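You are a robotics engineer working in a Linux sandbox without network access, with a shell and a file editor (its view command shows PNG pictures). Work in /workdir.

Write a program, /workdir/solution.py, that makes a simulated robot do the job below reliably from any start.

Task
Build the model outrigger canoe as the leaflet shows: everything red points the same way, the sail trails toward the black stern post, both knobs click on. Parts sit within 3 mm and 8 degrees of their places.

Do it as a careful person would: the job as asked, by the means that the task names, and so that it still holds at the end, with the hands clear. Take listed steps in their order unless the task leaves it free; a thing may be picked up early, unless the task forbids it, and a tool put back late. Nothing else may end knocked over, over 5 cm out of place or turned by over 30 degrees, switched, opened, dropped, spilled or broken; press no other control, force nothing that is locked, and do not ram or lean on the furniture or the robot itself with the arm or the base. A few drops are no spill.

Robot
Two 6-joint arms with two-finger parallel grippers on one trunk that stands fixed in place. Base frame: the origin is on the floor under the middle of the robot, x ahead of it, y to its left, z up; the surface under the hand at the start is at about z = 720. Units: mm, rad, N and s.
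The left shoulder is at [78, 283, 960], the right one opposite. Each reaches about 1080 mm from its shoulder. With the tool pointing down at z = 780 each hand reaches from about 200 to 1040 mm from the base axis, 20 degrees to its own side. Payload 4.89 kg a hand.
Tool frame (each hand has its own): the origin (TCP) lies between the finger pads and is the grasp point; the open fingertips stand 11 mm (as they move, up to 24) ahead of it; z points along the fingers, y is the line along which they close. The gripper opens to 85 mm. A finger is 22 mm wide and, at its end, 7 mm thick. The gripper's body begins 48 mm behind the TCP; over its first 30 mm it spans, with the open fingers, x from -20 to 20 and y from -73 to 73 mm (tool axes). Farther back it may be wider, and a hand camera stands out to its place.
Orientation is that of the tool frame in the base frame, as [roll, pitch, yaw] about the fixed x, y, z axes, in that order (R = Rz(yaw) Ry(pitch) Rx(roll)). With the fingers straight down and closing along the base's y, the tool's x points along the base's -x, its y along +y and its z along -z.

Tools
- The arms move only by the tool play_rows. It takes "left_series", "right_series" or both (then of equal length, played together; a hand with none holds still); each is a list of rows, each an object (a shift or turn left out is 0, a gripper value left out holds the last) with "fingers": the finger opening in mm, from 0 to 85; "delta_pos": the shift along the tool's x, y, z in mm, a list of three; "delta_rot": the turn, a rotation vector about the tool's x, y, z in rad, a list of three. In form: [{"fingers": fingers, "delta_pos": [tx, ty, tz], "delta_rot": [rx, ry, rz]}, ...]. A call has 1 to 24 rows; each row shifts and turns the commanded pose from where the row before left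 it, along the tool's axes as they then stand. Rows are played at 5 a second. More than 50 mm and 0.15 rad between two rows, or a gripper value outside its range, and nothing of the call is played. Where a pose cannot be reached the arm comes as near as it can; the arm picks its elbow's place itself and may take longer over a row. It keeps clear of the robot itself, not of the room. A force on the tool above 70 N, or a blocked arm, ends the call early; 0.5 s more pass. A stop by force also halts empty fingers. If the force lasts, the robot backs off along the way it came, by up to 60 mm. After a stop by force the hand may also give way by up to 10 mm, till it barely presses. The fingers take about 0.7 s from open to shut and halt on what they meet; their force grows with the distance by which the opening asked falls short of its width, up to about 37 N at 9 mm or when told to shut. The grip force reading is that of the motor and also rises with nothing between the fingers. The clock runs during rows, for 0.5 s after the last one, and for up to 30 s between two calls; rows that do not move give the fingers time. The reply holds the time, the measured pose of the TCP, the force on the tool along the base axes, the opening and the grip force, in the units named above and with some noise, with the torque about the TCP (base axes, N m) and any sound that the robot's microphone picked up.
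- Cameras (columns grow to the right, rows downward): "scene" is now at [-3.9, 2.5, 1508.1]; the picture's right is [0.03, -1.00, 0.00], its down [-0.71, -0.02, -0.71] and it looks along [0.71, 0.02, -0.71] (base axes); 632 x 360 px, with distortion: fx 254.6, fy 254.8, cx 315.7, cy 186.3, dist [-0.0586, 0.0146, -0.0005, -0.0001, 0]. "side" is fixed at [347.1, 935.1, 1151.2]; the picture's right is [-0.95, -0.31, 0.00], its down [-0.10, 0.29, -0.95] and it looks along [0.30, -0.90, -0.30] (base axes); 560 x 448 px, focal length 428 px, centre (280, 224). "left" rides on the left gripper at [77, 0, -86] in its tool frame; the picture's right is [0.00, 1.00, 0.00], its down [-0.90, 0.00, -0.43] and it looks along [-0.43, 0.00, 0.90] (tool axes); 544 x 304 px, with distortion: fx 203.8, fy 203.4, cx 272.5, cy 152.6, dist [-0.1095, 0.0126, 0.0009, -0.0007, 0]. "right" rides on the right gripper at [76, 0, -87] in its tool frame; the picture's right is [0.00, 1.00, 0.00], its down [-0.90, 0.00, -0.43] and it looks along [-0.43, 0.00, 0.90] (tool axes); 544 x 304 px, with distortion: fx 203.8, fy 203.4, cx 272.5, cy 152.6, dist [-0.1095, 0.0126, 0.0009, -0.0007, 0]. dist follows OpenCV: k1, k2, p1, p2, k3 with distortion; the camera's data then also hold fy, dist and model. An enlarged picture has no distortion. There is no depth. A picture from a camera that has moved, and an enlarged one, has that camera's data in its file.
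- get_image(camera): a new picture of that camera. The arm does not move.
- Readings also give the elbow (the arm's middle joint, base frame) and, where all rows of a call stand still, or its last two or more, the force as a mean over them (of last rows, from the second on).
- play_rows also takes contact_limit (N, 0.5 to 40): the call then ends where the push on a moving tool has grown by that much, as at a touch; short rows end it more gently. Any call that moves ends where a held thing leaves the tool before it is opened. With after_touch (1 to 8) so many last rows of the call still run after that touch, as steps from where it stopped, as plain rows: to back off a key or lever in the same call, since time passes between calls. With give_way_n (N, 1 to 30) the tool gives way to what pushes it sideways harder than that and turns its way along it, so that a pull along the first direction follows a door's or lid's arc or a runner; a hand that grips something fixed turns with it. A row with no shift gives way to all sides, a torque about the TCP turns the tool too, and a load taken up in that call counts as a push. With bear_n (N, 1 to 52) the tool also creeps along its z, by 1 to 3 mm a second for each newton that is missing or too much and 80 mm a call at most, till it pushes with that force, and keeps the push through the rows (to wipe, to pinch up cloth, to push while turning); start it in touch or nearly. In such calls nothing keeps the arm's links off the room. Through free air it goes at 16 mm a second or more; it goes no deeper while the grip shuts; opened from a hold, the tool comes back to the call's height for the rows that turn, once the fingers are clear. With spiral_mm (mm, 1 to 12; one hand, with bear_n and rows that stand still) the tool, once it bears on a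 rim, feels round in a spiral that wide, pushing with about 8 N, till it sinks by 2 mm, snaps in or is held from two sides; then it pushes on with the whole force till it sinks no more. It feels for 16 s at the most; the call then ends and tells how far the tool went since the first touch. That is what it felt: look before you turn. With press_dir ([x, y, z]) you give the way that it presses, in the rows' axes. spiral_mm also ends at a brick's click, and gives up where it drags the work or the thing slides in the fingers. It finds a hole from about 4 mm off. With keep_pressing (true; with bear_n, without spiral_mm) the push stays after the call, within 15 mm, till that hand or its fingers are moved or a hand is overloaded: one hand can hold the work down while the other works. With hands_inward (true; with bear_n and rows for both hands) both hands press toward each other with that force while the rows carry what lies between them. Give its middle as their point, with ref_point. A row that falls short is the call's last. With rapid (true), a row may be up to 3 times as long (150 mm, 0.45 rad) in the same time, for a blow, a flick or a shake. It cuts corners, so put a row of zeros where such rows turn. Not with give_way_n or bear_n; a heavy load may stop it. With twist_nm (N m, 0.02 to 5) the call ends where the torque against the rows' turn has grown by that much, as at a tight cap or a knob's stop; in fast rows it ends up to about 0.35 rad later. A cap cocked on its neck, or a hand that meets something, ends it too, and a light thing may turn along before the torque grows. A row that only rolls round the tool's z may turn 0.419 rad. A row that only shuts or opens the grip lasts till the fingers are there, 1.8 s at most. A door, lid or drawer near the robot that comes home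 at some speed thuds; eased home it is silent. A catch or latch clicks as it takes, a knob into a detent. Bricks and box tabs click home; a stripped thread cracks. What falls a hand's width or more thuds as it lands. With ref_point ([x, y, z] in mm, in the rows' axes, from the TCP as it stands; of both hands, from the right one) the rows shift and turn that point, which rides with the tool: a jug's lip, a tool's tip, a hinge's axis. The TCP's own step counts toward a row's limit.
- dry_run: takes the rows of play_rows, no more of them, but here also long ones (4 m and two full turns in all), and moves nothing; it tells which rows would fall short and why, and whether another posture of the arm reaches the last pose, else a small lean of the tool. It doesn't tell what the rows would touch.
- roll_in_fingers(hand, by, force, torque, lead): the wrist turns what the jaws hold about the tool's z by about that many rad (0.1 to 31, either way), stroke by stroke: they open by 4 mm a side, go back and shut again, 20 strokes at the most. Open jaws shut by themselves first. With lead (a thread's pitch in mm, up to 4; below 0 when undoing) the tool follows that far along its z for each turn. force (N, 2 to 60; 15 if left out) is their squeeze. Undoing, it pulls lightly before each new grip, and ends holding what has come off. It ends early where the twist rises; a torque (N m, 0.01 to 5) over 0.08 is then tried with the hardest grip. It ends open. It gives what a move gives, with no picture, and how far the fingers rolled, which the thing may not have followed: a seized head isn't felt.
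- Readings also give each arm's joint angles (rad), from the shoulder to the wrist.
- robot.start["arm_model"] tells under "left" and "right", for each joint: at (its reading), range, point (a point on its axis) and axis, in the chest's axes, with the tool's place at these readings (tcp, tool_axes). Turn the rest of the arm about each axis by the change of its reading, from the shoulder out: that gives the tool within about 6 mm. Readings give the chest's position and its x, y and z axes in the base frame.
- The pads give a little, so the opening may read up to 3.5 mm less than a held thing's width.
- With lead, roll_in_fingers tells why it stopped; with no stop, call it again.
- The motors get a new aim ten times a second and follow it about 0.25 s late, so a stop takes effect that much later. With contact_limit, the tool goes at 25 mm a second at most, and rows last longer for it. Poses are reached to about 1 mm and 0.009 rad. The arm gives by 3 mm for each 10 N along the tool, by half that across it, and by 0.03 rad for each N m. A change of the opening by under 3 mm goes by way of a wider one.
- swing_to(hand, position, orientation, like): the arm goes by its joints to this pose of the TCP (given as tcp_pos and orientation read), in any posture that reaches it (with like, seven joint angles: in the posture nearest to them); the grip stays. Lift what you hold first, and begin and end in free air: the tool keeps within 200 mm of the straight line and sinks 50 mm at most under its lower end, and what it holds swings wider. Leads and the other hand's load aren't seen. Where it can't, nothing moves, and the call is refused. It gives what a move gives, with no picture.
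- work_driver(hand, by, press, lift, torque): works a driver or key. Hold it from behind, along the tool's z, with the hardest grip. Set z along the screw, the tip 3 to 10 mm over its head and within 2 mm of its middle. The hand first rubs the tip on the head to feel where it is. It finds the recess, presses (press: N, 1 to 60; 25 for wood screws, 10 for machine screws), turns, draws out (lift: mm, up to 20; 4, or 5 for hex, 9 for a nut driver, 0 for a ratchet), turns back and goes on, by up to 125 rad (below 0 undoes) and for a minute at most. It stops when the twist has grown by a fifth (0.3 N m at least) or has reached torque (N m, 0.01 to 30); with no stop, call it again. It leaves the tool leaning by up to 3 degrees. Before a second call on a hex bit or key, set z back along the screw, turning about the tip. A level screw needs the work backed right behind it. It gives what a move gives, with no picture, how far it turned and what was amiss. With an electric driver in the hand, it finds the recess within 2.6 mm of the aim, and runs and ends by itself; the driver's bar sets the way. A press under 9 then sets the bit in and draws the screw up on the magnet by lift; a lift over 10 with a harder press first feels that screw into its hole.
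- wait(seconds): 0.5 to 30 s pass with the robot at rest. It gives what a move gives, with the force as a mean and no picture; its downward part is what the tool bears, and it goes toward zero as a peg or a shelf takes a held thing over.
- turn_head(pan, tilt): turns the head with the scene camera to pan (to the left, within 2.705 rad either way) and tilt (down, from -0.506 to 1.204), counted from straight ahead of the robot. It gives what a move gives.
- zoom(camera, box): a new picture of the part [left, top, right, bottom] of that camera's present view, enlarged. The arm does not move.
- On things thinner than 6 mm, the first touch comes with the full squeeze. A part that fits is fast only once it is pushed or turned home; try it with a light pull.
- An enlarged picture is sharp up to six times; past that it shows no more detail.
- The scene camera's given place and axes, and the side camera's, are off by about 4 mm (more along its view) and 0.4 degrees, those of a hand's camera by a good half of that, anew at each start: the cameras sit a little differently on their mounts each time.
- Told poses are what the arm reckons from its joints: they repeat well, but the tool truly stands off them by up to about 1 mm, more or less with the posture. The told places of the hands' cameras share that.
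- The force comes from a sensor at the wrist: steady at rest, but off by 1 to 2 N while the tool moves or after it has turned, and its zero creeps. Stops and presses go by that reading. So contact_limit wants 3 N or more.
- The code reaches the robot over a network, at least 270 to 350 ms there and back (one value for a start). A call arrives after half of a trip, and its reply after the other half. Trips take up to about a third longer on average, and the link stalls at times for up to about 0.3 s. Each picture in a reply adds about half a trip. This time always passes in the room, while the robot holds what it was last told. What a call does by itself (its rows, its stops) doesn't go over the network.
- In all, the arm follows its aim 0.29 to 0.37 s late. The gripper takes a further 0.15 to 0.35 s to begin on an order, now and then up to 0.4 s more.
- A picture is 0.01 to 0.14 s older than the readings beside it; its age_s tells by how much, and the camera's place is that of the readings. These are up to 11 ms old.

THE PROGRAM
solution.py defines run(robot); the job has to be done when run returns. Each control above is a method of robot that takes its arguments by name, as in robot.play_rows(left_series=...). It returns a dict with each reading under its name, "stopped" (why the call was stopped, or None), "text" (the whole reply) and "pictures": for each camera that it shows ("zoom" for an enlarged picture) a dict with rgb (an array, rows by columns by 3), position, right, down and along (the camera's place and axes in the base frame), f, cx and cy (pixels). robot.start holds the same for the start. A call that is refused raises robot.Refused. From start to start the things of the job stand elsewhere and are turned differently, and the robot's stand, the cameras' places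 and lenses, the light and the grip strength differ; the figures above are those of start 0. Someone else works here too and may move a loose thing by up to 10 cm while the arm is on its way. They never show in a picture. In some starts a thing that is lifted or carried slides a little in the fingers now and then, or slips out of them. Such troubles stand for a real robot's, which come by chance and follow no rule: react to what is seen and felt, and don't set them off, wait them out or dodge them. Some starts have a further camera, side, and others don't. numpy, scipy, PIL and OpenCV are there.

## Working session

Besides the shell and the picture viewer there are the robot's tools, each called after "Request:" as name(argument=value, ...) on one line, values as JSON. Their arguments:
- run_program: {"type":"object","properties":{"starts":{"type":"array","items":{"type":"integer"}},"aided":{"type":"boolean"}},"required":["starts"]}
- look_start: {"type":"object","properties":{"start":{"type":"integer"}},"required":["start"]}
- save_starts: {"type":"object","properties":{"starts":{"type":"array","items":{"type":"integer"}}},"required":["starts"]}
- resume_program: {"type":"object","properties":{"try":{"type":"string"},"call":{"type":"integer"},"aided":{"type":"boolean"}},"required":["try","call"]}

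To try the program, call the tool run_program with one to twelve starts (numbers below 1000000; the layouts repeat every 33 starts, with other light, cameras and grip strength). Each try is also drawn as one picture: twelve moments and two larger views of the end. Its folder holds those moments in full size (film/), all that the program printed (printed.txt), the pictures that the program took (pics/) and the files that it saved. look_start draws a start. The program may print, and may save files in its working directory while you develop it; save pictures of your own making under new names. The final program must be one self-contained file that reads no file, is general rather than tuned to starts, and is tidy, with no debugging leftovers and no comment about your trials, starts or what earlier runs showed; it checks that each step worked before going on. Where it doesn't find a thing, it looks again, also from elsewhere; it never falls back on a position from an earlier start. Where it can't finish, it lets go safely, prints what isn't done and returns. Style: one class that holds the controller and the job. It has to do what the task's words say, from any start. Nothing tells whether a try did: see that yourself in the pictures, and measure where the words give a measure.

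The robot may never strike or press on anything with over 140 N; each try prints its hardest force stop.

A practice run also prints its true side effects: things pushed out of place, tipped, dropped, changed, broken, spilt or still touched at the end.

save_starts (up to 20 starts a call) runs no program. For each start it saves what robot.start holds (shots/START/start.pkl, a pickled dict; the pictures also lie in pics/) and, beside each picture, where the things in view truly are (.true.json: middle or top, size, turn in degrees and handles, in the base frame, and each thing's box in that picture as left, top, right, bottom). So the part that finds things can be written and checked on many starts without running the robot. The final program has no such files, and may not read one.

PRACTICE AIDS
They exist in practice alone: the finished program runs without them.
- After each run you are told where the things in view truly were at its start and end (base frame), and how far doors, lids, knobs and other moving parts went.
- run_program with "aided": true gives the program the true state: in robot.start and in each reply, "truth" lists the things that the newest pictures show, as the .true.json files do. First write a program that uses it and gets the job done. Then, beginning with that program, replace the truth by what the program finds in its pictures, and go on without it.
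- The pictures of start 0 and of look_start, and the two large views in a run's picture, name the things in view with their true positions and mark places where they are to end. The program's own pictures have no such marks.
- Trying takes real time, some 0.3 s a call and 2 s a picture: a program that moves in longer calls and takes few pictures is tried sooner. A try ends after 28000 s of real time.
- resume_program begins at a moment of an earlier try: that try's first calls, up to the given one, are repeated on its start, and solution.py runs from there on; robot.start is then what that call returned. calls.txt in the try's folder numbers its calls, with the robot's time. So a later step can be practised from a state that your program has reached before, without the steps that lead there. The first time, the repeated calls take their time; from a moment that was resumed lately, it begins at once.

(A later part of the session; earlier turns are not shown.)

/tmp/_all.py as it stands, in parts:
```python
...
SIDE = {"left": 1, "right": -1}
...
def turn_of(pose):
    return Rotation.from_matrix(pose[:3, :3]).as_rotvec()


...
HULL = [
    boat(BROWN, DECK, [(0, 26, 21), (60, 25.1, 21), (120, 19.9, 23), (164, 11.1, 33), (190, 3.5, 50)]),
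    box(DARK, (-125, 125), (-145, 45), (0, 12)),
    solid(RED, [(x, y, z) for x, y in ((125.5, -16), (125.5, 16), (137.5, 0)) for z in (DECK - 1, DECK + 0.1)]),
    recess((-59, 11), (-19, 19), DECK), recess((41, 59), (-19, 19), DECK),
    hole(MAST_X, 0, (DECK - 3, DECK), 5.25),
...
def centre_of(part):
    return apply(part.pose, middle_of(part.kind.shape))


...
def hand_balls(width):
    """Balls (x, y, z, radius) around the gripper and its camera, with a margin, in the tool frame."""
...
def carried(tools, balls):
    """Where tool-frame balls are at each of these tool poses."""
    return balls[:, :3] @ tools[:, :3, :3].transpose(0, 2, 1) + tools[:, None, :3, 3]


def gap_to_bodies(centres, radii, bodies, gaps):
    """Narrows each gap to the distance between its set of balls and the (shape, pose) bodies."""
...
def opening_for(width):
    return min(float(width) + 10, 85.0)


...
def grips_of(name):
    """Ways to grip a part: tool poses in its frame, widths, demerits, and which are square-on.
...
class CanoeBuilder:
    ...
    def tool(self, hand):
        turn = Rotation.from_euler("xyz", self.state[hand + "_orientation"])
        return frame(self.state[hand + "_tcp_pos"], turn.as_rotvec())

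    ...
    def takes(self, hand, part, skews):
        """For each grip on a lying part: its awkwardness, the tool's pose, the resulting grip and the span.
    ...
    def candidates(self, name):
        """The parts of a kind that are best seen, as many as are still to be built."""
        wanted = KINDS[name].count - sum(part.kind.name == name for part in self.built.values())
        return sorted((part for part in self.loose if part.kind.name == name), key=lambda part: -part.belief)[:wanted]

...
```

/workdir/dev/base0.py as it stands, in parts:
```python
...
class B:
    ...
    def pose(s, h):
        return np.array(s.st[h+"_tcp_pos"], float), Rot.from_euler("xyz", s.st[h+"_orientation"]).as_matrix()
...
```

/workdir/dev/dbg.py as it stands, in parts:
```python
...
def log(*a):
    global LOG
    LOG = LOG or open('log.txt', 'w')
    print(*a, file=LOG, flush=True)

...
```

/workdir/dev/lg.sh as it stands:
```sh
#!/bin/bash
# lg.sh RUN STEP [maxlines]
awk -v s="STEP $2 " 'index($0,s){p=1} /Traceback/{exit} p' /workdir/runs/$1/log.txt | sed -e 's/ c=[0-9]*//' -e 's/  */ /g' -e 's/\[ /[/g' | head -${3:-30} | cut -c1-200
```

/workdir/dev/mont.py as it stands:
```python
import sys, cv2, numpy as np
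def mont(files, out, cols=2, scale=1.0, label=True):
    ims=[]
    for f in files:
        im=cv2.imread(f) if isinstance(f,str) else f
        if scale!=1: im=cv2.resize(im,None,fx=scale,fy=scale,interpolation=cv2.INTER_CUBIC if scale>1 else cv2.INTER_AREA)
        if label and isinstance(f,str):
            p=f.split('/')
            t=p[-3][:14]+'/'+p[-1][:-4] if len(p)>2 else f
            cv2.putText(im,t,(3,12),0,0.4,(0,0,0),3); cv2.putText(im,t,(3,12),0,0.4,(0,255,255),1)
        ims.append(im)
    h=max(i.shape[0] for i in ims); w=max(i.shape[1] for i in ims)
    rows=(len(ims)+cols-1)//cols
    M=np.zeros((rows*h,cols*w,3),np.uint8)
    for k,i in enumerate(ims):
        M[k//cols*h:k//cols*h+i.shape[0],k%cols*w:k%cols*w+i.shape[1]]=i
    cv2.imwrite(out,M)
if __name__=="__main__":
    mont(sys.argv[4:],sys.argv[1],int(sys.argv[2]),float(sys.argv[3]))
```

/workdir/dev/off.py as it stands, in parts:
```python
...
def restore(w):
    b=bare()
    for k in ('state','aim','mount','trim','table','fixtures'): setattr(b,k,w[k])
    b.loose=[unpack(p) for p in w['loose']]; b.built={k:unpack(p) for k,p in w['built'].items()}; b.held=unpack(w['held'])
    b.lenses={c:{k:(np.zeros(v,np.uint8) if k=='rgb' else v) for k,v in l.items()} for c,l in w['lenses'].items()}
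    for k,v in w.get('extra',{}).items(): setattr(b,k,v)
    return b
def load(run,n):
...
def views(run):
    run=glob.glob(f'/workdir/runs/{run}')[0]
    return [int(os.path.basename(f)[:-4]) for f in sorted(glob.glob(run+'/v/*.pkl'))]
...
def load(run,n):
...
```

View /tmp/m.png

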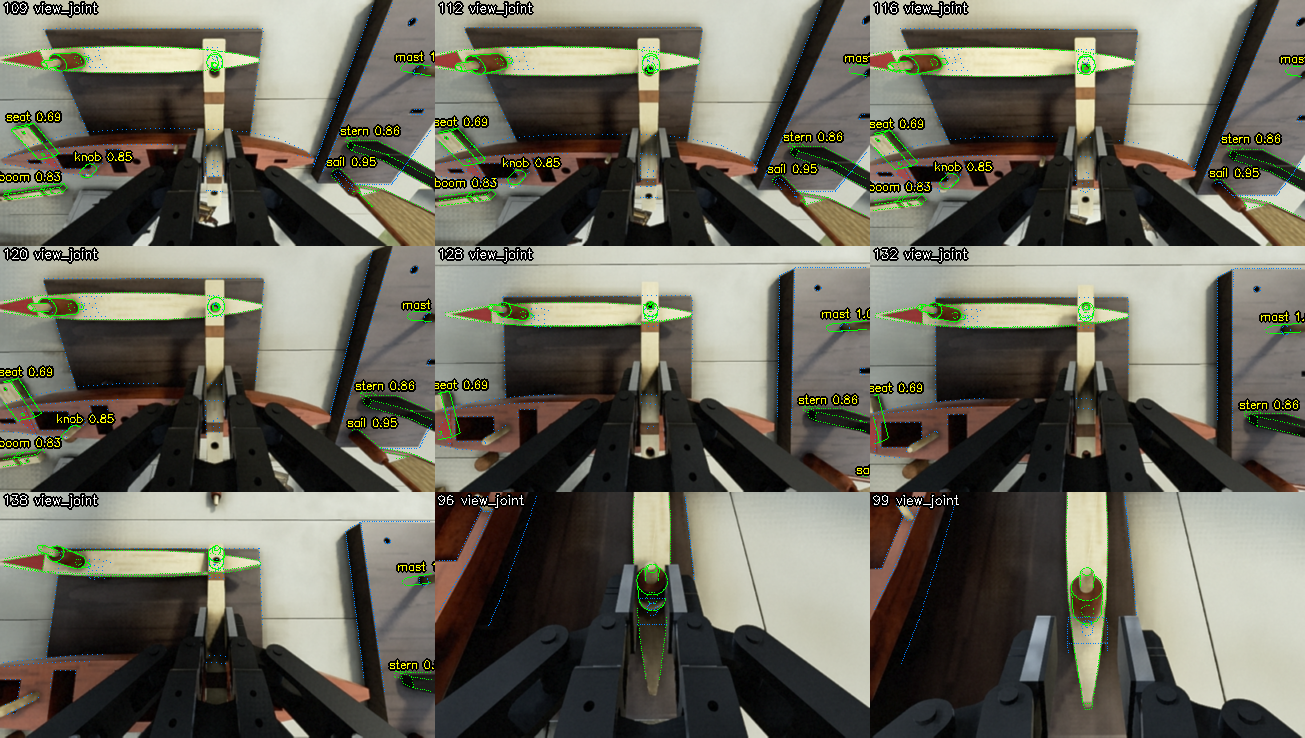

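```bash
cd /workdir && cat > dev/pecks.py <<'EOF'
import sys,glob,re,collections
N=collections.defaultdict(list); B=[]
for r in sorted(sum((glob.glob('/workdir/runs/'+p) for p in sys.argv[2:]),[])):
    cur=None
    for l in open(r+'/log.txt'):
        if ' PICK ' in l: cur=[l.split(' PICK ')[1].split()[0],[]]
        elif cur and l.strip().startswith('off '): cur[1].append(l.split('off ')[1].split(' F')[0])
        elif cur and ('VERIFY' in l or 'TROUBLE' in l):
            if cur[1]:
                N[cur[0]].append(len(cur[1])-1)
                if cur[0]==sys.argv[1] and len(cur[1])>2: B.append((r.split('/')[-1],cur[1][1:7]))
            cur=None
for k,v in N.items(): print(k,sorted(collections.Counter(v).items()))
for b in B: print(*b)
EOF
python3 dev/pecks.py boom '014*' '016*'; bash dev/lg.sh 016_start34 0 22 | cut -c1-190; grep -h "EXAMINED" runs/016*/log.txt | sed 's/  */ /g' | cut -c1-200
```

```text
float [(1, 21), (2, 1), (3, 1)]
strut [(1, 43), (2, 2), (3, 1)]
boom [(1, 41), (2, 2), (4, 1), (12, 1), (13, 4)]
knob [(1, 43), (7, 1), (13, 1)]
seat [(1, 21), (2, 1)]
prow [(1, 15), (2, 6), (3, 1)]
stern [(1, 19), (2, 2)]
mast [(1, 21)]
sail [(1, 16), (3, 1), (13, 2)]
014_start15 ['[-0.1,0.4,2.7] [0.8,-0.3,-0.1]°', '[-0.1,-0.5,1.0] [0.1,-0.3,0.0]°']
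014_start17 ['[-0.7,0.0,15.0] [1.0,0.2,-1.0]°', '[0.5,1.2,14.9] [0.9,0.3,-0.2]°', '[0.4,-0.1,14.7] [0.9,-0.1,0.0]°', '[-0.8,1.6,14.9] [0.5,-0.1,-0.1]°', '[0.1,-1.1,14.8] [0.7,-0.1,-0.2]°', '[-0.1,3.1,15.2] [0.6,-0.1,-0.2]°']
014_start17 ['[-1.0,-0.9,16.6] [0.3,0.0,-0.5]°', '[-0.4,0.4,16.9] [0.2,0.0,0.0]°', '[0.3,-0.3,16.5] [0.4,0.0,-0.1]°', '[-0.1,1.7,16.6] [0.2,0.1,-0.1]°', '[-0.4,-2.5,16.5] [0.1,0.1,-0.2]°', '[1.3,0.5,16.8] [0.1,0.1,-0.2]°']
014_start17 ['[-0.9,-0.8,16.1] [0.4,0.0,-0.1]°', '[-0.2,0.8,16.3] [0.1,0.0,-0.2]°', '[0.4,-0.3,16.3] [-0.1,0.0,-0.1]°', '[0.8,2.0,16.5] [-0.2,0.0,0.0]°', '[0.6,-1.5,16.3] [-0.4,-0.1,0.1]°', '[1.2,0.9,16.6] [-0.4,0.0,0.0]°']
016_start17 ['[0.4,1.9,15.8] [1.6,-0.1,-0.3]°', '[0.9,1.5,15.5] [1.4,0.1,-0.5]°', '[0.4,1.2,16.6] [4.1,0.0,0.0]°', '[-0.1,3.2,16.8] [2.1,0.0,-0.1]°', '[0.7,1.9,16.3] [1.5,0.0,-0.3]°', '[0.3,1.5,16.1] [0.3,-0.1,-0.2]°']
016_start17 ['[-1.0,1.0,13.3] [1.3,0.4,0.0]°', '[-0.4,0.4,13.7] [1.4,0.4,-0.2]°', '[1.3,2.8,13.5] [1.3,0.4,-0.3]°', '[-0.7,0.1,1.2] [0.7,0.4,-0.2]°']
016_start33 ['[1.6,0.9,16.1] [2.7,-0.1,0.0]°', '[0.4,0.5,12.6] [7.2,0.0,0.3]°', '[1.3,1.1,11.9] [8.0,0.1,-0.2]°', '[0.4,0.5,10.8] [7.9,-0.1,0.1]°', '[0.6,2.1,15.0] [1.2,-0.1,-0.1]°', '[0.3,0.1,10.0] [8.0,-0.2,0.1]°']
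016_start4 ['[0.0,0.5,17.3] [1.4,-0.1,0.1]°', '[0.2,0.0,1.7] [0.6,0.0,0.1]°']
[36 t=111] STEP 0 float
[41 t=128] PICK float right cost 1.2 None w 25 tilt 1 at [931.5 -309.5 731.3] b 0.87 err [0.5 0.5 0.3]
[44 t=134] grasped right w 25.0 miss [0.8,0.7,-0.1] [0.1,-0.1,0.0]° F [0.3, 0.2, 0.5]
[47 t=143] TROUBLE the float has slipped ['build', 'insert', 'holding']
 [48] stopped: stopped in row 1 (right hand): the held thing left the tool; the commanded pose is now the measured one
[48 t=144] TROUBLE the right hand was stopped in row 1 (right hand): the held thing left the tool; the commanded pose is now the measured one ['recover', 'look_round', 'look_round', 'overvie
 fixture hull ['0.58', '0.58']
 fixture block ['0.82']
 fixture leaflet ['0.56']
 fixture rack ['0.80']
[64 t=189] EXAMINED float wide [941. -306. 745.] merits ['0.02', '-0.19'] at [1089.4 -386.6 770.8] up [0.3 -0. 0.9] err [369.4 -430.6 25.8] yaw -85 tilt 180
[71 t=215] EXAMINED float wide [670. 50. 745.] merits ['0.78', '0.12'] at [719.9 44.2 744.8] up [-0. 0. -1.] flat err [-0.1 0.2 -0.2] yaw -85 tilt 180
[77 t=239] EXAMINED float close [720. 44. 743.] merits ['0.62', '0.00'] at [720.2 44.2 744.5] up [-0. 0. -1.] flat err [0.2 0.2 -0.5] yaw -85 tilt 180
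[77 t=239] TROUBLE no grip reaches the float ['build', 'approach']
 fixture hull ['0.59', '0.59']
 fixture block ['0.83']
 fixture leaflet ['0.55']
 fixture rack ['0.81']
[93 t=308] EXAMINED float close [720. 43. 743.] merits ['0.73', '0.15'] at [719.7 43.9 744.9] up [-0. -0. -1.] flat err [-0.3 -0.1 -0.1] yaw -85 tilt 180
[93 t=308] TROUBLE no grip reaches the float ['build', 'approach']
 fixture hull ['0.59', '0.59']
 fixture block ['0.83']
[117 t=258 c=50] EXAMINED boom close [ 467. -375. 725.] merits ['0.64', '0.38'] at [ 467.7 -373.8 723.7] up [ 0. 0. -1.] err [-1.3 1.2 -1.3] yaw -60 tilt 0
[133 t=303 c=77] EXAMINED boom close [ 468. -376. 724.] merits ['0.66', '0.64'] at [ 467.5 -374.2 724.3] up [0. 0. 1.] flat err [-1.5 0.8 -0.7] yaw -60 tilt 0
[207 t=463 c=83] EXAMINED knob close [ 857. -462. 728.] merits ['0.81', '0.16'] at [ 856.8 -463.7 728.3] up [-0. 0. -1.] flat err [-0.2 0.3 0.3] yaw 51 tilt 180
[244 t=571 c=104] EXAMINED knob close [465. 19. 729.] merits ['0.74', '0.22'] at [465.2 19.6 729. ] up [-0.4 -0.9 0.1] flat err [ 0.2 -0.4 0. ] yaw 170 tilt 87
[252 t=569 c=78] EXAMINED mast close [814. 277. 748.] merits ['0.72', '0.70'] at [824.9 283.2 738.3] up [0.1 1. 0.3] err [-0.1 0.2 1.3] yaw 62 tilt 105
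[199 t=505 c=106] EXAMINED boom close [556. 100. 726.] merits ['0.61', '0.25'] at [556.6 99.8 724. ] up [ 0. -0. 1.] flat err [-0.4 0.8 -1. ] yaw -55 tilt 0
[64 t=189 c=79] EXAMINED float wide [ 941. -306. 745.] merits ['0.02', '-0.19'] at [1089.4 -386.6 770.8] up [ 0.3 -0. 0.9] err [ 369.4 -430.6 25.8] yaw -85 tilt 180
[71 t=215 c=92] EXAMINED float wide [670. 50. 745.] merits ['0.78', '0.12'] at [719.9 44.2 744.8] up [-0. 0. -1.] flat err [-0.1 0.2 -0.2] yaw -85 tilt 180
[77 t=239 c=113] EXAMINED float close [720. 44. 743.] merits ['0.62', '0.00'] at [720.2 44.2 744.5] up [-0. 0. -1.] flat err [ 0.2 0.2 -0.5] yaw -85 tilt 180
[93 t=308 c=176] EXAMINED float close [720. 43. 743.] merits ['0.73', '0.15'] at [719.7 43.9 744.9] up [-0. -0. -1.] flat err [-0.3 -0.1 -0.1] yaw -85 tilt 180
[109 t=377 c=236] EXAMINED float close [720. 43. 743.] merits ['0.68', '0.14'] at [719.5 44.2 745.5] up [-0. 0. -1.] flat err [-0.5 0.2 0.5] yaw -85 tilt 180
[132 t=331 c=70] EXAMINED knob close [ 728. -557. 730.] merits ['0.72', '0.29'] at [ 727.7 -557.1 728.5] up [ 0. -0. 1.] flat err [-0.3 -0.1 0.5] yaw 102 tilt 0
[217 t=526 c=107] EXAMINED prow board wide [991. 6. 746.] merits ['0.62', '0.62'] at [976.5 36.8 726.7] up [ 0. 1. -0.] flat err [0.5 0.8 0.7] yaw 97 tilt 89
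[224 t=555 c=117] EXAMINED prow board close [976. 37. 727.] merits ['0.62', '0.62'] at [976.4 36.5 726.7] up [-0. 1. 0.] flat err [0.4 0.5 0.7] yaw 97 tilt 89
[189 t=451 c=69] EXAMINED prow board close [514. -30. 727.] merits ['0.67', '0.67'] at [513.3 -31.2 725.8] up [-0. 1. 0.] flat err [-0.7 0.8 -0.2] yaw -133 tilt 89
[68 t=155 c=49] EXAMINED strut close [584. 214. 728.] merits ['0.71', '0.70'] at [584.6 213.8 727.3] up [-0.1 1. -0. ] flat err [-0.4 -0.2 -0.7] yaw -139 tilt 90
[77 t=188 c=59] EXAMINED strut close [909. 255. 744.] merits ['0.65', '0.64'] at [910.1 254.5 743. ] up [ 0. -0. -1.] flat err [ 0.1 0.5 -0. ] yaw 144 tilt 0
[213 t=466 c=88] EXAMINED seat close [ 769. -178. 725.] merits ['0.63', '0.61'] at [ 771.8 -179. 724.3] up [-0. 0. 1.] flat err [-0.2 0. 0.3] yaw 170 tilt 0
```

```bash
cd /workdir && bash dev/lg.sh 016_start17 3 32 | cut -c1-170 | sed 's/err0 [^]]*\]//'; bash dev/lg.sh 016_start4 5 200 | grep -v "^ off\| hand \[\|^ [a-z]" | head -24| cut -c1-170
```

```text
[88 t=223] STEP 3 boom
[91 t=232] PICK boom right cost 1.4 None w 14 tilt 0 at [719.6 -231.5 724.6] b 0.92 err [-0.4 0.5 -0.4]
[94 t=239] grasped right w 14.0 miss [0.9,1.5,0.7] [-0.1,0.1,0.1]° F [-0.4, -0.2, 0.4]
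[99 t=249] hand [-0.1,0.1,-0.3] [0.1,0.0,-0.2]° s0.84 w 14.0  err [0.2 -0. -0.6] yaw -90 tilt 1 | hull [-0.1,-0.2,-0.2] s0.75
 off [0.7,2.5,31.8] [0.1,-0.2,0.0]° F [-0.2, -0.6, 0.4]
[102 t=254] hand [0.2,0.0,0.2] [0.0,-1.0,0.1]° s0.73 w 14.0  err [-0.7 0.2 -1.2] yaw -90 tilt 5 | hull [0.1,-0.3,0.1] s0.72
 off [0.4,1.9,15.8] [1.6,-0.1,-0.3]° F [-0.2, -0.6, 0.5]
[106 t=261] hand [0.0,0.0,0.1] [0.0,-0.9,0.1]° s0.75 w 14.0  err [-1. -0.2 -1.8] yaw -91 tilt 5 | hull [-0.2,0.0,-0.1] s0.73
 off [0.9,1.5,15.5] [1.4,0.1,-0.5]° F [-0.2, 0.4, 1.1]
[110 t=268] hand [-0.2,0.0,-1.3] [0.1,-3.7,-0.1]° s0.83 w 14.0  err [-0.3 0.5 -0.7] yaw -90 tilt 5 | hull [-0.1,0.1,-0.1] s0.70
 off [0.4,1.2,16.6] [4.1,0.0,0.0]° F [0.5, 0.2, 1.3]
[114 t=275] hand [-0.1,0.0,-0.3] [0.0,-2.0,0.1]° s0.78 w 14.0  err [-0.4 0.1 -0.2] yaw -90 tilt 4 | hull [-0.1,0.0,0.0] s0.75
 off [-0.1,3.2,16.8] [2.1,0.0,-0.1]° F [-0.3, -0.4, 1.1]
[118 t=282] hand [0.3,-0.1,0.0] [0.0,-1.0,0.1]° s0.81 w 14.0  err [-0.5 0.2 -0.9] yaw -90 tilt 5 | hull [0.1,0.1,0.0] s0.77
 off [0.7,1.9,16.3] [1.5,0.0,-0.3]° F [0.1, -0.1, 0.8]
[122 t=289] hand [0.3,0.1,0.1] [0.1,-0.1,-0.1]° s0.75 w 14.0  err [-0.9 0.5 -0.9] yaw -90 tilt 4 | hull [0.1,0.0,0.2] s0.79
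 off [0.3,1.5,16.1] [0.3,-0.1,-0.2]° F [0.4, -0.2, 2.1]
[126 t=296] hand [-0.1,0.0,-0.2] [0.0,-0.3,-0.1]° s0.75 w 14.0  err [-0.9 0.6 -0.8] yaw -90 tilt 5 | hull [-0.2,0.0,0.0] s0.78
 off [0.3,1.6,16.3] [0.9,0.0,-0.2]° F [-0.5, -0.0, 1.2]
[130 t=303] hand [0.0,0.0,-0.4] [0.0,-0.8,0.1]° s0.76 w 14.0  err [-0.5 -0.1 -0.4] yaw -91 tilt 5 | hull [0.1,0.1,0.2] s0.77
 off [-0.1,1.8,16.6] [1.2,0.0,-0.3]° F [-0.0, 0.2, 1.1]
[134 t=310] hand [-0.1,0.0,-0.5] [0.0,-1.1,0.0]° s0.80 w 14.0  err [-0.1 0.3 -0.1] yaw -91 tilt 4 | hull [-0.2,0.0,-0.1] s0.78
 off [0.7,1.1,17.1] [1.3,0.0,-0.4]° F [0.3, -0.5, 2.3]
[138 t=316] hand [-0.1,-0.1,-0.2] [-0.1,-1.5,0.1]° s0.81 w 14.0  err [0.2 0.2 0.2] yaw -91 tilt 4 | hull [0.3,0.0,0.1] s0.79
 off [0.4,1.5,17.2] [1.8,0.1,-0.5]° F [-0.2, 0.1, 1.7]
[142 t=323] hand [0.0,0.0,-0.2] [0.0,-1.4,-0.1]° s0.76 w 14.0  err [-0. -0.1 0. ] yaw -91 tilt 5 | hull [-0.1,-0.1,-0.2] s0.80
 off [-0.1,0.3,16.3] [1.7,0.0,-0.4]° F [0.0, -0.2, 0.6]
[146 t=332] hand [-0.2,0.0,0.1] [0.1,-0.1,-0.1]° s0.86 w 14.0  err [-0.3 -0.1 0.1] yaw -90 tilt 1 | hull [0.1,-0.1,0.1] s0.80
 off [-0.2,0.1,0.1] [-0.2,0.0,0.1]° F [0.1, -0.2, 1.9]
[149 t=337] VERIFY True [0.0,0.2,-0.6] [-0.2,0.0,0.0]° b 0.91 seen 0.97 goal-truth [-0.3 -0.3 -0.1] yaw -90 tilt 0 | hull [0.0,0.1,0.1] s0.79
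[152 t=347] VERIFY True [0.0,0.3,-0.5] [0.4,-0.4,0.1]° b 0.82 seen 0.97 goal-truth [-0.6 0.1 -0.1] yaw -90 tilt 0 | hull [-0.4,-0.3,-0.2] s0.70
[152 t=347] STEP 4 boom
[125 t=314] STEP 5 knob
[132 t=331] EXAMINED knob close [728. -557. 730.] merits ['0.72', '0.29'] at [727.7 -557.1 728.5] up [0. -0. 1.] flat err [-0.3 -0.1 0.5] yaw 102 tilt 0
[135 t=352] PICK knob right cost 2.0 None w 19 tilt 10 at [727.5 -556.7 729.1] b 0.95 err [-0.5 0.3 1.1]
[138 t=358] grasped right w 18.8 miss [-0.3,0.7,-0.6] [0.0,0.1,-0.1]° F [0.1, -0.5, -0.1]
 [145] heard snap
[149 t=379] VERIFY True [0.0,0.0,0.3] [0.0,0.0,0.0]° b 0.74 seen 1.00 goal-truth [-0.2 -0.4 0.1] yaw -167 tilt 0 | hull [0.0,0.0,0.1] s0.71
[149 t=379] STEP 6 knob
[152 t=385] PICK knob right cost 2.1 None w 19 tilt 10 at [958. -184.7 729.1] b 0.74 err [-0. 0.3 1.1]
[155 t=392] grasped right w 18.8 miss [0.7,0.3,0.3] [-0.2,0.1,-0.2]° F [-0.2, -0.0, 0.0]
 [162] heard snap
[166 t=412] VERIFY True [-0.2,-0.1,0.3] [0.0,0.0,0.1]° b 0.76 seen 1.00 goal-truth [-0.1 -0.4 0.1] yaw -56 tilt 0 | hull [-0.2,0.2,0.1] s0.70
[166 t=412] STEP 7 seat
[169 t=418] PICK seat right cost 2.6 None w 62 tilt 1 at [843.8 -383.3 724.7] b 0.82 err [-0.2 -0.3 0.7]
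[172 t=425] grasped right w 61.9 miss [0.0,0.7,1.1] [0.3,0.3,0.0]° F [-1.8, 0.5, 1.7]
[183 t=446] VERIFY True [-0.1,0.1,-1.0] [-0.1,0.7,-0.1]° b 0.42 seen 0.98 goal-truth [-0.3 -0.4 1.1] yaw 90 tilt 0 | hull [0.3,-0.1,0.3] s0.69
[183 t=446] STEP 8 prow board
[187 t=466] PICK prow board right cost 67.5 set_down w 12.5 tilt 30 at [977.7 34.5 726.8] b 0.60 err [-0.3 0.5 0.8]
[192 t=477] TROUBLE the fingers did not get hold of the prow board ['build', 'pick', 'pick', 'grasp', 'grasp']
[202] t=484 cpu=91 looked round missing ['prow board']
[211] t=499 cpu=99 looked round missing ['prow board']
[217 t=526] EXAMINED prow board wide [991. 6. 746.] merits ['0.62', '0.62'] at [976.5 36.8 726.7] up [0. 1. -0.] flat err [0.5 0.8 0.7] yaw 97 tilt 89
[224 t=555] EXAMINED prow board close [976. 37. 727.] merits ['0.62', '0.62'] at [976.4 36.5 726.7] up [-0. 1. 0.] flat err [0.4 0.5 0.7] yaw 97 tilt 89
[227 t=575] PICK prow board left cost 38.2 hand_over w 17.0 tilt 63 at [976.4 36.2 727. ] b 0.68 err [0.4 0.2 1. ]
[230 t=582] grasped left w 17.3 miss [0.0,-0.4,0.1] [-0.1,0.0,0.1]° F [-0.0, -0.2, 0.9]
```

```bash
cd /workdir && cat dev/tx.py; python3 dev/tx.py 016_start17 right 95-122 | cut -c1-190; sed -n 100,104p runs/016_start17/calls.txt | cut -c1-300
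```

```text
"tx.py RUN hand n...: short form of the replies"
import sys,re
T=open(f'/workdir/runs/{sys.argv[1]}/texts.txt').read().split('--- ')[1:]; h=sys.argv[2]
for n in sys.argv[3:]:
    a,_,b=n.partition('-')
    for k in range(int(a),int(b or a)+1):
        L=T[k-1].splitlines()
        if 'zoom' in L[0]: continue
        print(' '.join(re.sub(r'^\w+: ','',l) if ': ' in l and not l[0].isdigit() else l for l in L if not re.match(r'(left|right)_(joint|elbow|orient)|chest|head|'+('left' if h=='right' else 'right'),l)).replace(', ',',')[:330])
95 play_rows {'contact_limit': 9}  241.1 [721.0,-232.2,768.3] [0.0,-0.2,-0.7] [0.02,0.0,-0.01] 14.0 33.3 right joints allow a turn about the tool's z of: [3.491,-2.618]
96 play_rows {}  242.8 [720.6,-232.4,791.2] [0.1,0.1,-1.1] [-0.02,0.01,-0.02] 14.0 32.7 right joints allow a turn about the tool's z of: [3.491,-2.618]
97 play_rows {}  246.7 [680.8,89.1,866.5] [-0.9,-0.6,0.0] [0.11,-0.14,-0.02] 14.0 32.7 right joints allow a turn about the tool's z of: [2.443,-3.491]
98 play_rows {'contact_limit': 8}  248.7 [680.9,88.9,846.4] [-0.6,0.2,0.4] [-0.04,-0.06,0.01] 14.0 32.9 right joints allow a turn about the tool's z of: [2.443,-3.491]
100 play_rows {}  251.0 [680.7,89.1,839.4] [-0.1,0.3,-0.1] [-0.06,0.0,0.0] 14.0 32.7 right joints allow a turn about the tool's z of: [2.443,-3.491]
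101 play_rows {'contact_limit': 7.895999999999999}  254.0 [680.0,89.1,830.9] [-0.6,0.2,0.5] [0.0,-0.09,0.0] 14.0 33.4 right joints allow a turn about the tool's z of: [2.443,-3.491] stopped 
103 play_rows {'contact_limit': 7}  256.7 [680.2,89.4,839.2] [0.2,-0.3,-0.9] [0.04,0.03,0.01] 14.0 32.2 right joints allow a turn about the tool's z of: [2.443,-3.491]
104 play_rows {}  258.1 [680.0,88.4,839.3] [0.4,0.4,-0.7] [-0.06,0.07,0.0] 14.0 32.8 right joints allow a turn about the tool's z of: [2.443,-3.491]
105 play_rows {'contact_limit': 7.895999999999999}  261.0 [680.1,88.7,830.5] [0.4,0.2,1.1] [-0.03,0.05,0.01] 14.0 32.9 right joints allow a turn about the tool's z of: [2.443,-3.491] stopped
107 play_rows {'contact_limit': 7}  263.8 [680.0,88.7,840.2] [-0.2,0.0,-0.8] [0.01,-0.03,-0.01] 14.0 32.9 right joints allow a turn about the tool's z of: [2.443,-3.491]
108 play_rows {}  265.2 [680.3,88.5,839.4] [-0.5,0.0,-1.0] [0.0,-0.07,-0.01] 14.0 33.0 right joints allow a turn about the tool's z of: [2.443,-3.491]
109 play_rows {'contact_limit': 7.895999999999999}  268.1 [680.0,89.3,830.3] [0.2,-0.5,1.3] [0.07,0.02,0.01] 14.0 32.9 right joints allow a turn about the tool's z of: [2.443,-3.491] stopped
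111 play_rows {'contact_limit': 7}  270.5 [679.8,89.0,838.7] [-0.4,0.1,-0.9] [-0.03,-0.06,-0.01] 14.0 33.2 right joints allow a turn about the tool's z of: [2.443,-3.491]
112 play_rows {}  272.1 [682.8,89.4,837.9] [-0.2,-0.1,-0.2] [0.01,-0.04,0.01] 14.0 32.6 right joints allow a turn about the tool's z of: [2.443,-3.491]
113 play_rows {'contact_limit': 7.895999999999999}  275.2 [683.2,89.9,830.3] [-0.4,0.3,1.1] [-0.03,-0.05,0.01] 14.0 32.5 right joints allow a turn about the tool's z of: [2.443,-3.491] stopp
115 play_rows {'contact_limit': 7}  277.7 [682.5,88.7,838.0] [0.3,-0.4,-0.3] [0.06,0.05,-0.01] 14.0 32.5 right joints allow a turn about the tool's z of: [2.443,-3.491]
116 play_rows {}  279.1 [682.5,88.9,836.9] [-0.1,-0.5,0.1] [0.07,-0.04,-0.01] 14.0 32.8 right joints allow a turn about the tool's z of: [2.443,-3.491]
117 play_rows {'contact_limit': 7.895999999999999}  282.1 [682.9,89.1,829.5] [-0.1,-0.1,0.8] [0.01,-0.03,0.0] 14.0 32.6 right joints allow a turn about the tool's z of: [2.443,-3.491] stoppe
119 play_rows {'contact_limit': 7}  284.5 [682.8,89.0,838.1] [0.3,0.0,-0.9] [0.0,0.06,-0.01] 14.0 32.8 right joints allow a turn about the tool's z of: [2.443,-3.491]
120 play_rows {}  285.9 [683.1,89.1,837.2] [0.4,0.1,-0.6] [-0.03,0.09,0.0] 14.0 32.9 right joints allow a turn about the tool's z of: [2.443,-3.491]
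121 play_rows {'contact_limit': 7.895999999999999}  289.0 [683.3,89.3,829.5] [-0.2,-0.4,2.1] [0.02,-0.08,-0.01] 14.0 32.9 right joints allow a turn about the tool's z of: [2.443,-3.491] stop
100 251.0 s play_rows
101 254.0 s play_rows
102 254.3 s zoom
103 256.7 s play_rows
104 258.1 s play_rows
```

```bash
cd /workdir && cat > /tmp/k.py <<'EOF'
exec(open('/workdir/dev/off.py').read())
for run in sys.argv[1:]:
    out=[]
    for n in views(run):
        d=pickle.load(open(f'/workdir/runs/{run}/v/{n:03d}.pkl','rb')); h=d['camera']
        if h not in SIDE or n>190: continue
        b=restore(d['world']); e=(b.tool(h)-b.aim[h])[:3,3]; r=turn_of(b.tool(h)@inv(b.aim[h]))*1000
        out.append('%d%s %.1f,%.1f,%.1f(%d,%d,%d)'%(n,h[0],*e,*r))
    print(run,' | '.join(out))
EOF
python3 /tmp/k.py 016_start17 016_start33
```

```text
016_start17 14l -0.1,-0.2,0.0(1,0,2) | 17r 0.5,0.1,0.2(0,1,1) | 25r 0.2,-0.4,-0.0(1,0,-1) | 27r -0.5,-0.5,0.0(0,0,0) | 30l 0.3,-0.0,-0.3(-1,0,0) | 32l 0.2,0.2,-0.7(0,-1,0) | 34l -0.0,0.2,-0.5(0,2,1) | 39r -0.5,0.2,0.3(0,-1,-1) | 47r 0.1,-0.5,-0.2(-3,1,1) | 50r 0.5,-0.1,0.0(-4,2,-1) | 53r -0.7,-0.4,-0.1(-4,2,-1) | 56r -0.3,-0.3,0.1(1,0,0) | 64r -0.2,0.3,0.5(0,-1,1) | 67r -0.3,0.2,0.0(2,0,0) | 70r -0.3,-0.1,0.1(2,0,0) | 74l 0.0,-0.6,0.6(-3,-2,-2) | 82l 0.1,-0.6,0.9(-2,1,-3) | 85l 0.1,-0.9,0.0(-2,2,-3) | 88l 0.2,-1.1,-0.3(-2,2,4) | 91r 1.2,-0.9,0.1(0,2,-3) | 99r 2.1,-0.7,0.3(-1,-1,-1) | 102r 1.5,-0.5,0.0(-2,-10,-2) | 106r 1.6,-0.8,0.0(0,-8,-5) | 110r 1.5,-0.4,0.0(1,-8,-2) | 114r 1.7,0.2,0.0(0,-1,0) | 118r 1.5,-0.7,0.0(0,-9,-3) | 122r 1.7,-0.5,0.0(0,-2,-5) | 126r 1.5,-0.1,0.0(0,-10,-5) | 130r 2.0,-0.0,0.0(0,-6,-3) | 134r 1.5,-0.6,0.0(0,-4,-5) | 138r 2.2,-1.0,0.0(0,-5,-8) | 142r 1.3,-0.2,0.0(1,-5,-8) | 146r 1.5,-0.2,0.0(0,5,0) | 149r 1.4,-0.8,-0.3(0,-3,1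) | 152l 0.1,-0.4,-0.3(-1,0,-2) | 156r 1.7,-0.7,-0.6(0,-3,-2) | 164r 1.5,-0.0,0.3(-1,-2,0) | 167r 0.8,0.5,0.0(6,-3,0) | 171r 1.1,0.4,0.0(6,-6,0) | 175r 1.6,0.3,0.0(6,-5,-5) | 179r 2.0,-0.2,0.0(6,0,-5) | 182r 1.4,-0.2,0.1(6,0,-3) | 185r 0.8,-0.0,-0.8(0,3,-2)
016_start33 14l -0.1,0.2,0.2(-2,-1,2) | 17r -0.2,-0.2,0.3(0,0,0) | 26l 0.1,-0.3,-0.0(0,2,1) | 29r -0.1,0.5,-0.0(-2,-1,2) | 32l 0.5,-0.0,0.1(0,2,0) | 35r -0.3,0.1,-0.4(0,0,0) | 38l 0.6,0.1,-0.3(2,1,1) | 40l 0.2,-0.3,-0.3(2,0,2) | 44r -0.5,-0.0,-0.1(1,0,0) | 52r -0.0,-0.2,-0.2(3,0,2) | 55r 0.2,-0.2,0.0(0,3,0) | 58r 0.1,-0.5,-0.1(-1,1,-1) | 61l -0.6,0.2,-0.4(0,0,-4) | 64l -0.2,0.1,-0.5(0,2,1) | 72l -0.4,-0.4,-0.8(0,-1,3) | 75l -0.5,-0.2,0.0(5,-3,4) | 78l -0.5,-0.3,0.3(5,-3,-4) | 81l -0.5,0.2,0.6(1,-1,0) | 89l -0.1,-0.7,0.5(0,0,2) | 92l -0.1,-0.6,0.0(1,0,-4) | 96l 0.4,-1.4,0.0(0,1,-3) | 99l -0.1,-1.9,0.5(0,1,-3) | 101l -0.5,-1.5,-0.4(1,1,-1) | 109l 0.6,-1.4,-0.2(-2,-3,0) | 112l 0.5,-1.4,0.0(0,-8,-1) | 116l 0.7,-0.5,0.0(0,-9,2) | 120l 0.9,-0.9,0.0(0,-5,0) | 124l 1.0,-0.6,0.0(0,-1,-3) | 128l 1.3,-0.6,0.0(-2,-5,3) | 132l 0.5,-0.3,0.0(-1,-3,0) | 138l 0.6,-0.0,0.0(3,3,3) | 142l 3.2,-0.7,0.0(-4,-102,-7) | 146l 2.6,0.7,0.0(-6,-301,8) | 150l 2.2,1.2,0.0(-6,-303,7) | 154l 2.3,0.8,0.0(-7,-302,8) | 158l 2.3,1.0,0.0(-7,-303,6) | 162l 2.2,1.0,0.0(-7,-304,9)
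```

```bash
cd /workdir && cat dev/why.py | head -30; cat > /tmp/k.py <<'EOF'
exec(open('/workdir/dev/off.py').read())
run='016_start34'; L=views(run); b,v,d=load(run,[n for n in L if n>77][0])
p=b.candidates('float')[0]; print(centre_of(p), p.pose[2,:3]); g=grips_of('float')
for hand in SIDE:
    c,t,po,sp=b.takes(hand,p,np.zeros((1,3))); print(hand,np.isfinite(c).sum(),c.min())
down=(p.pose@g.poses)[:,2,2]<-.9
print(down.sum(), g.widths[down][:10], g.demerits[down][:10])
for i in np.flatnonzero(down)[:40:4]:
    T=p.pose@g.poses[i]; balls=hand_balls(opening_for(g.widths[i]))
    print(g.widths[i],T[:3,3],T[:3,2],[round(float(gap_to_bodies(carried(T[None],balls),balls[:,3],[([pc],b.fixtures['hull'])],np.full(1,9.))[0]),1) for pc in HULL[:2]+HULL[8:9]+HULL[14:15]])
EOF
python3 /tmp/k.py
```

```text
def why(b,part,skews=((0,0),),top=6):
    "the least bad takes"
    g=grips_of(part.kind.name); out=[]
    names=list(b.fixtures)+[p.kind.name for p in (*b.loose,*b.built.values()) if p is not part]+['keep '+n for n in b.fixtures if n in KEEP_OUT]
    for turn,lean in skews:
      W=g.widths/np.cos(turn)+22*np.tan(abs(turn))+8*abs(lean)
      G=g.poses@[frame(Z*(20-abs(lean)*(w/2+12)),X*lean) for w in g.widths]
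      for S in part.kind.same:
        tools=part.pose@S@G; tools[...,:3]=frame(turn=Z*turn)@tools[...,:3]; tools[...,3]-=20*tools[...,2]
        for hand in SIDE:
          for T,w,w0 in zip(tools,W,g.widths):
            if T[2,2]>0.05 or (lean and w0>26) or (turn and w0>65): continue
            hb=hand_balls(opening_for(w))
            if (carried(T[None],hb)[0,:,2]-hb[:,3]).min()<b.table-.1: continue
            P=np.array([frame(Z*u)@T@frame(-Z*k) for k,u in ((0,0),(BACK_OFF,0),(0,LIFT))])
            j,good=joints_for(hand,P)
            if not good.all(): continue
            c,r=b.arm_balls(hand,j,hb); hit=[]
            for n,B,m in [*zip(names,b.bodies(part)+b.keep_out(),[3]*99),('self',(part.kind.shape,part.pose),2)]:
                gg=gap_to_bodies(c[:m].reshape(-1,1,3),[0],[B],np.full(m*len(r),14.)) if 0 else None
                if gap_to_bodies(c[:m],r,[B],np.ones(m)).min()<=0:
                    each=[gap_to_bodies(c[:m,[i]],r[[i]],[B],np.ones(m)).min() for i in range(len(r))] if len(hit)<2 else [-50]
                    hit.append((round(min(each),1),n,int(np.argmin(each))-32))
            out.append((min(hit)[0] if hit else 0,hand,w0,turn,lean,round(np.degrees(np.arccos(-T[2,2]))),[(a,n,'arm' if i<0 else hb[i].round().tolist()) for a,n,i in hit]))
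    for o in sorted(out,key=lambda o:-o[0])[:top]: print(str(o).replace('np.float64',''))
[720.22  44.16 743.44] [ 0.  0. -1.]
left 0 inf
right 0 inf
60 [25 25 25 25 25 25 25 25 25 25] [0.99 0.99 0.58 0.58 0.32 0.32 0.06 0.06 0.58 0.58]
25 [719.92  47.66 760.68] [-0.03  0.34 -0.94] [-12.0, 1.9, 9.0, 9.0]
25 [719.37  54.12 758.56] [-0.  0. -1.] [-12.0, 2.0, 9.0, 9.0]
25 [719.05  57.86 759.73] [ 0.01 -0.17 -0.98] [-12.0, 1.6, 9.0, 9.0]
24 [716.51  87.49 760.73] [-0.03  0.34 -0.94] [-12.0, 1.8, 9.0, 9.0]
24 [715.96  93.98 758.62] [-0.  0. -1.] [-10.9, 1.9, 9.0, 9.0]
24 [715.64  97.72 759.79] [ 0.01 -0.17 -0.98] [-10.1, 1.6, 9.0, 9.0]
24 [724.19  -2.18 760.73] [-0.03  0.34 -0.94] [-12.0, 1.8, 9.0, 9.0]
24 [723.64   4.3  758.62] [-0.  0. -1.] [-12.0, 1.9, 9.0, 9.0]
24 [723.31   8.05 759.79] [ 0.01 -0.17 -0.98] [-12.0, 1.6, 9.0, 9.0]
20 [713.53 122.3  760.91] [-0.03  0.34 -0.94] [-6.9, 1.6, 9.0, 9.0]
```

```bash
cd /workdir && for r in runs/01[2346]*; do awk -v r=$(basename $r) '/ PICK /{p=$5} /grasped/{g=$2} /TROUBLE/ && /slipped|left the tool/ && g{print r, p, g, $2, substr($0, index($0,"TROUBLE")+8, 48), substr($0,index($0,"[\x27")); g=""}' $r/log.txt; done; grep -c . /dev/null; grep -h " hand \[" runs/016*/log.txt | awk '{gsub(/[][°]/,"",$5); gsub(/[][°]/,"",$6); split($5,a,","); split($6,b,","); if (a[1]^2+a[3]^2>4 || b[1]^2+b[2]^2+b[3]^2>16) print $1,$5,$6,$7}' | head -30 | tr '\n' ';'
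```

```text
012_start0 strut t=223 t=230 the left hand was stopped in row 11 (left hand): ['build', 'insert', 'travel']
013_start33 knob t=316 t=323 the right hand was stopped in row 10 (right hand ['build', 'insert', 'travel']
013_start7 prow t=387 t=395 the left hand was stopped in row 18 (left hand): ['build', 'hand_over', 'travel']
013_start7 prow t=417 t=425 the left hand was stopped in row 17 (left hand): ['build', 'hand_over', 'travel']
014_start13 sail t=712 t=715 the sail has slipped ['build', 'pick', 'pick', ' ['build', 'pick', 'pick', 'holding']
014_start13 sail t=785 t=789 the sail has slipped ['build', 'pick', 'pick', ' ['build', 'pick', 'pick', 'holding']
014_start17 boom t=292 t=299 the right hand was stopped in row 14 (right hand ['build', 'insert', 'travel']
014_start18 strut t=152 t=159 the left hand was stopped in row 11 (left hand): ['build', 'insert', 'travel']
014_start33 sail t=525 t=532 the left hand was stopped in row 9 (left hand):  ['build', 'hand_over', 'travel']
016_start17 knob t=426 t=429 the knob has slipped ['build', 'pick', 'pick', ' ['build', 'pick', 'pick', 'holding']
016_start19 mast t=534 t=540 the left hand was stopped in row 8 (left hand):  ['build', 'insert', 'travel']
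016_start34 float t=134 t=143 the float has slipped ['build', 'insert', 'holdi ['build', 'insert', 'holding']
016_start42 strut t=114 t=120 the right hand was stopped in row 8 (right hand) ['build', 'insert', 'travel']
0
[287 8.4,0.4,9.8 -1.4,-4.8,-0.7 s0.75;[274 0.4,0.0,0.6 -1.1,4.1,1.3 s0.53;[170 0.5,0.0,2.7 -0.1,3.9,0.1 s0.78;[283 -0.7,1.4,0.6 7.3,-0.2,13.5 s0.80;[116 -0.2,0.0,-0.7 0.1,-6.7,-0.1 s0.82;[120 0.1,-0.1,-0.8 -0.1,-7.7,0.1 s0.79;[124 0.3,0.2,-1.0 0.2,-7.8,-0.3 s0.82;[132 0.7,0.2,-0.6 0.2,-7.8,-0.1 s0.79;[138 0.8,-0.4,-1.4 -0.4,-16.3,0.2 s0.77;[142 0.6,0.2,-0.4 0.3,-11.3,-0.1 s0.70;[367 3.4,-1.2,0.0 0.8,0.9,-3.2 s0.67;[267 0.4,0.2,-2.4 0.4,0.4,0.7 s0.78;[155 0.1,0.0,4.5 -0.1,1.0,0.0 s0.81;[243 -2.8,0.5,-0.1 -0.1,-0.7,0.9 s0.70;[252 2.7,0.1,-0.1 -0.1,0.8,0.0 s0.72;[306 -2.6,0.2,-0.5 0.0,-0.7,-0.7 s0.73;
```

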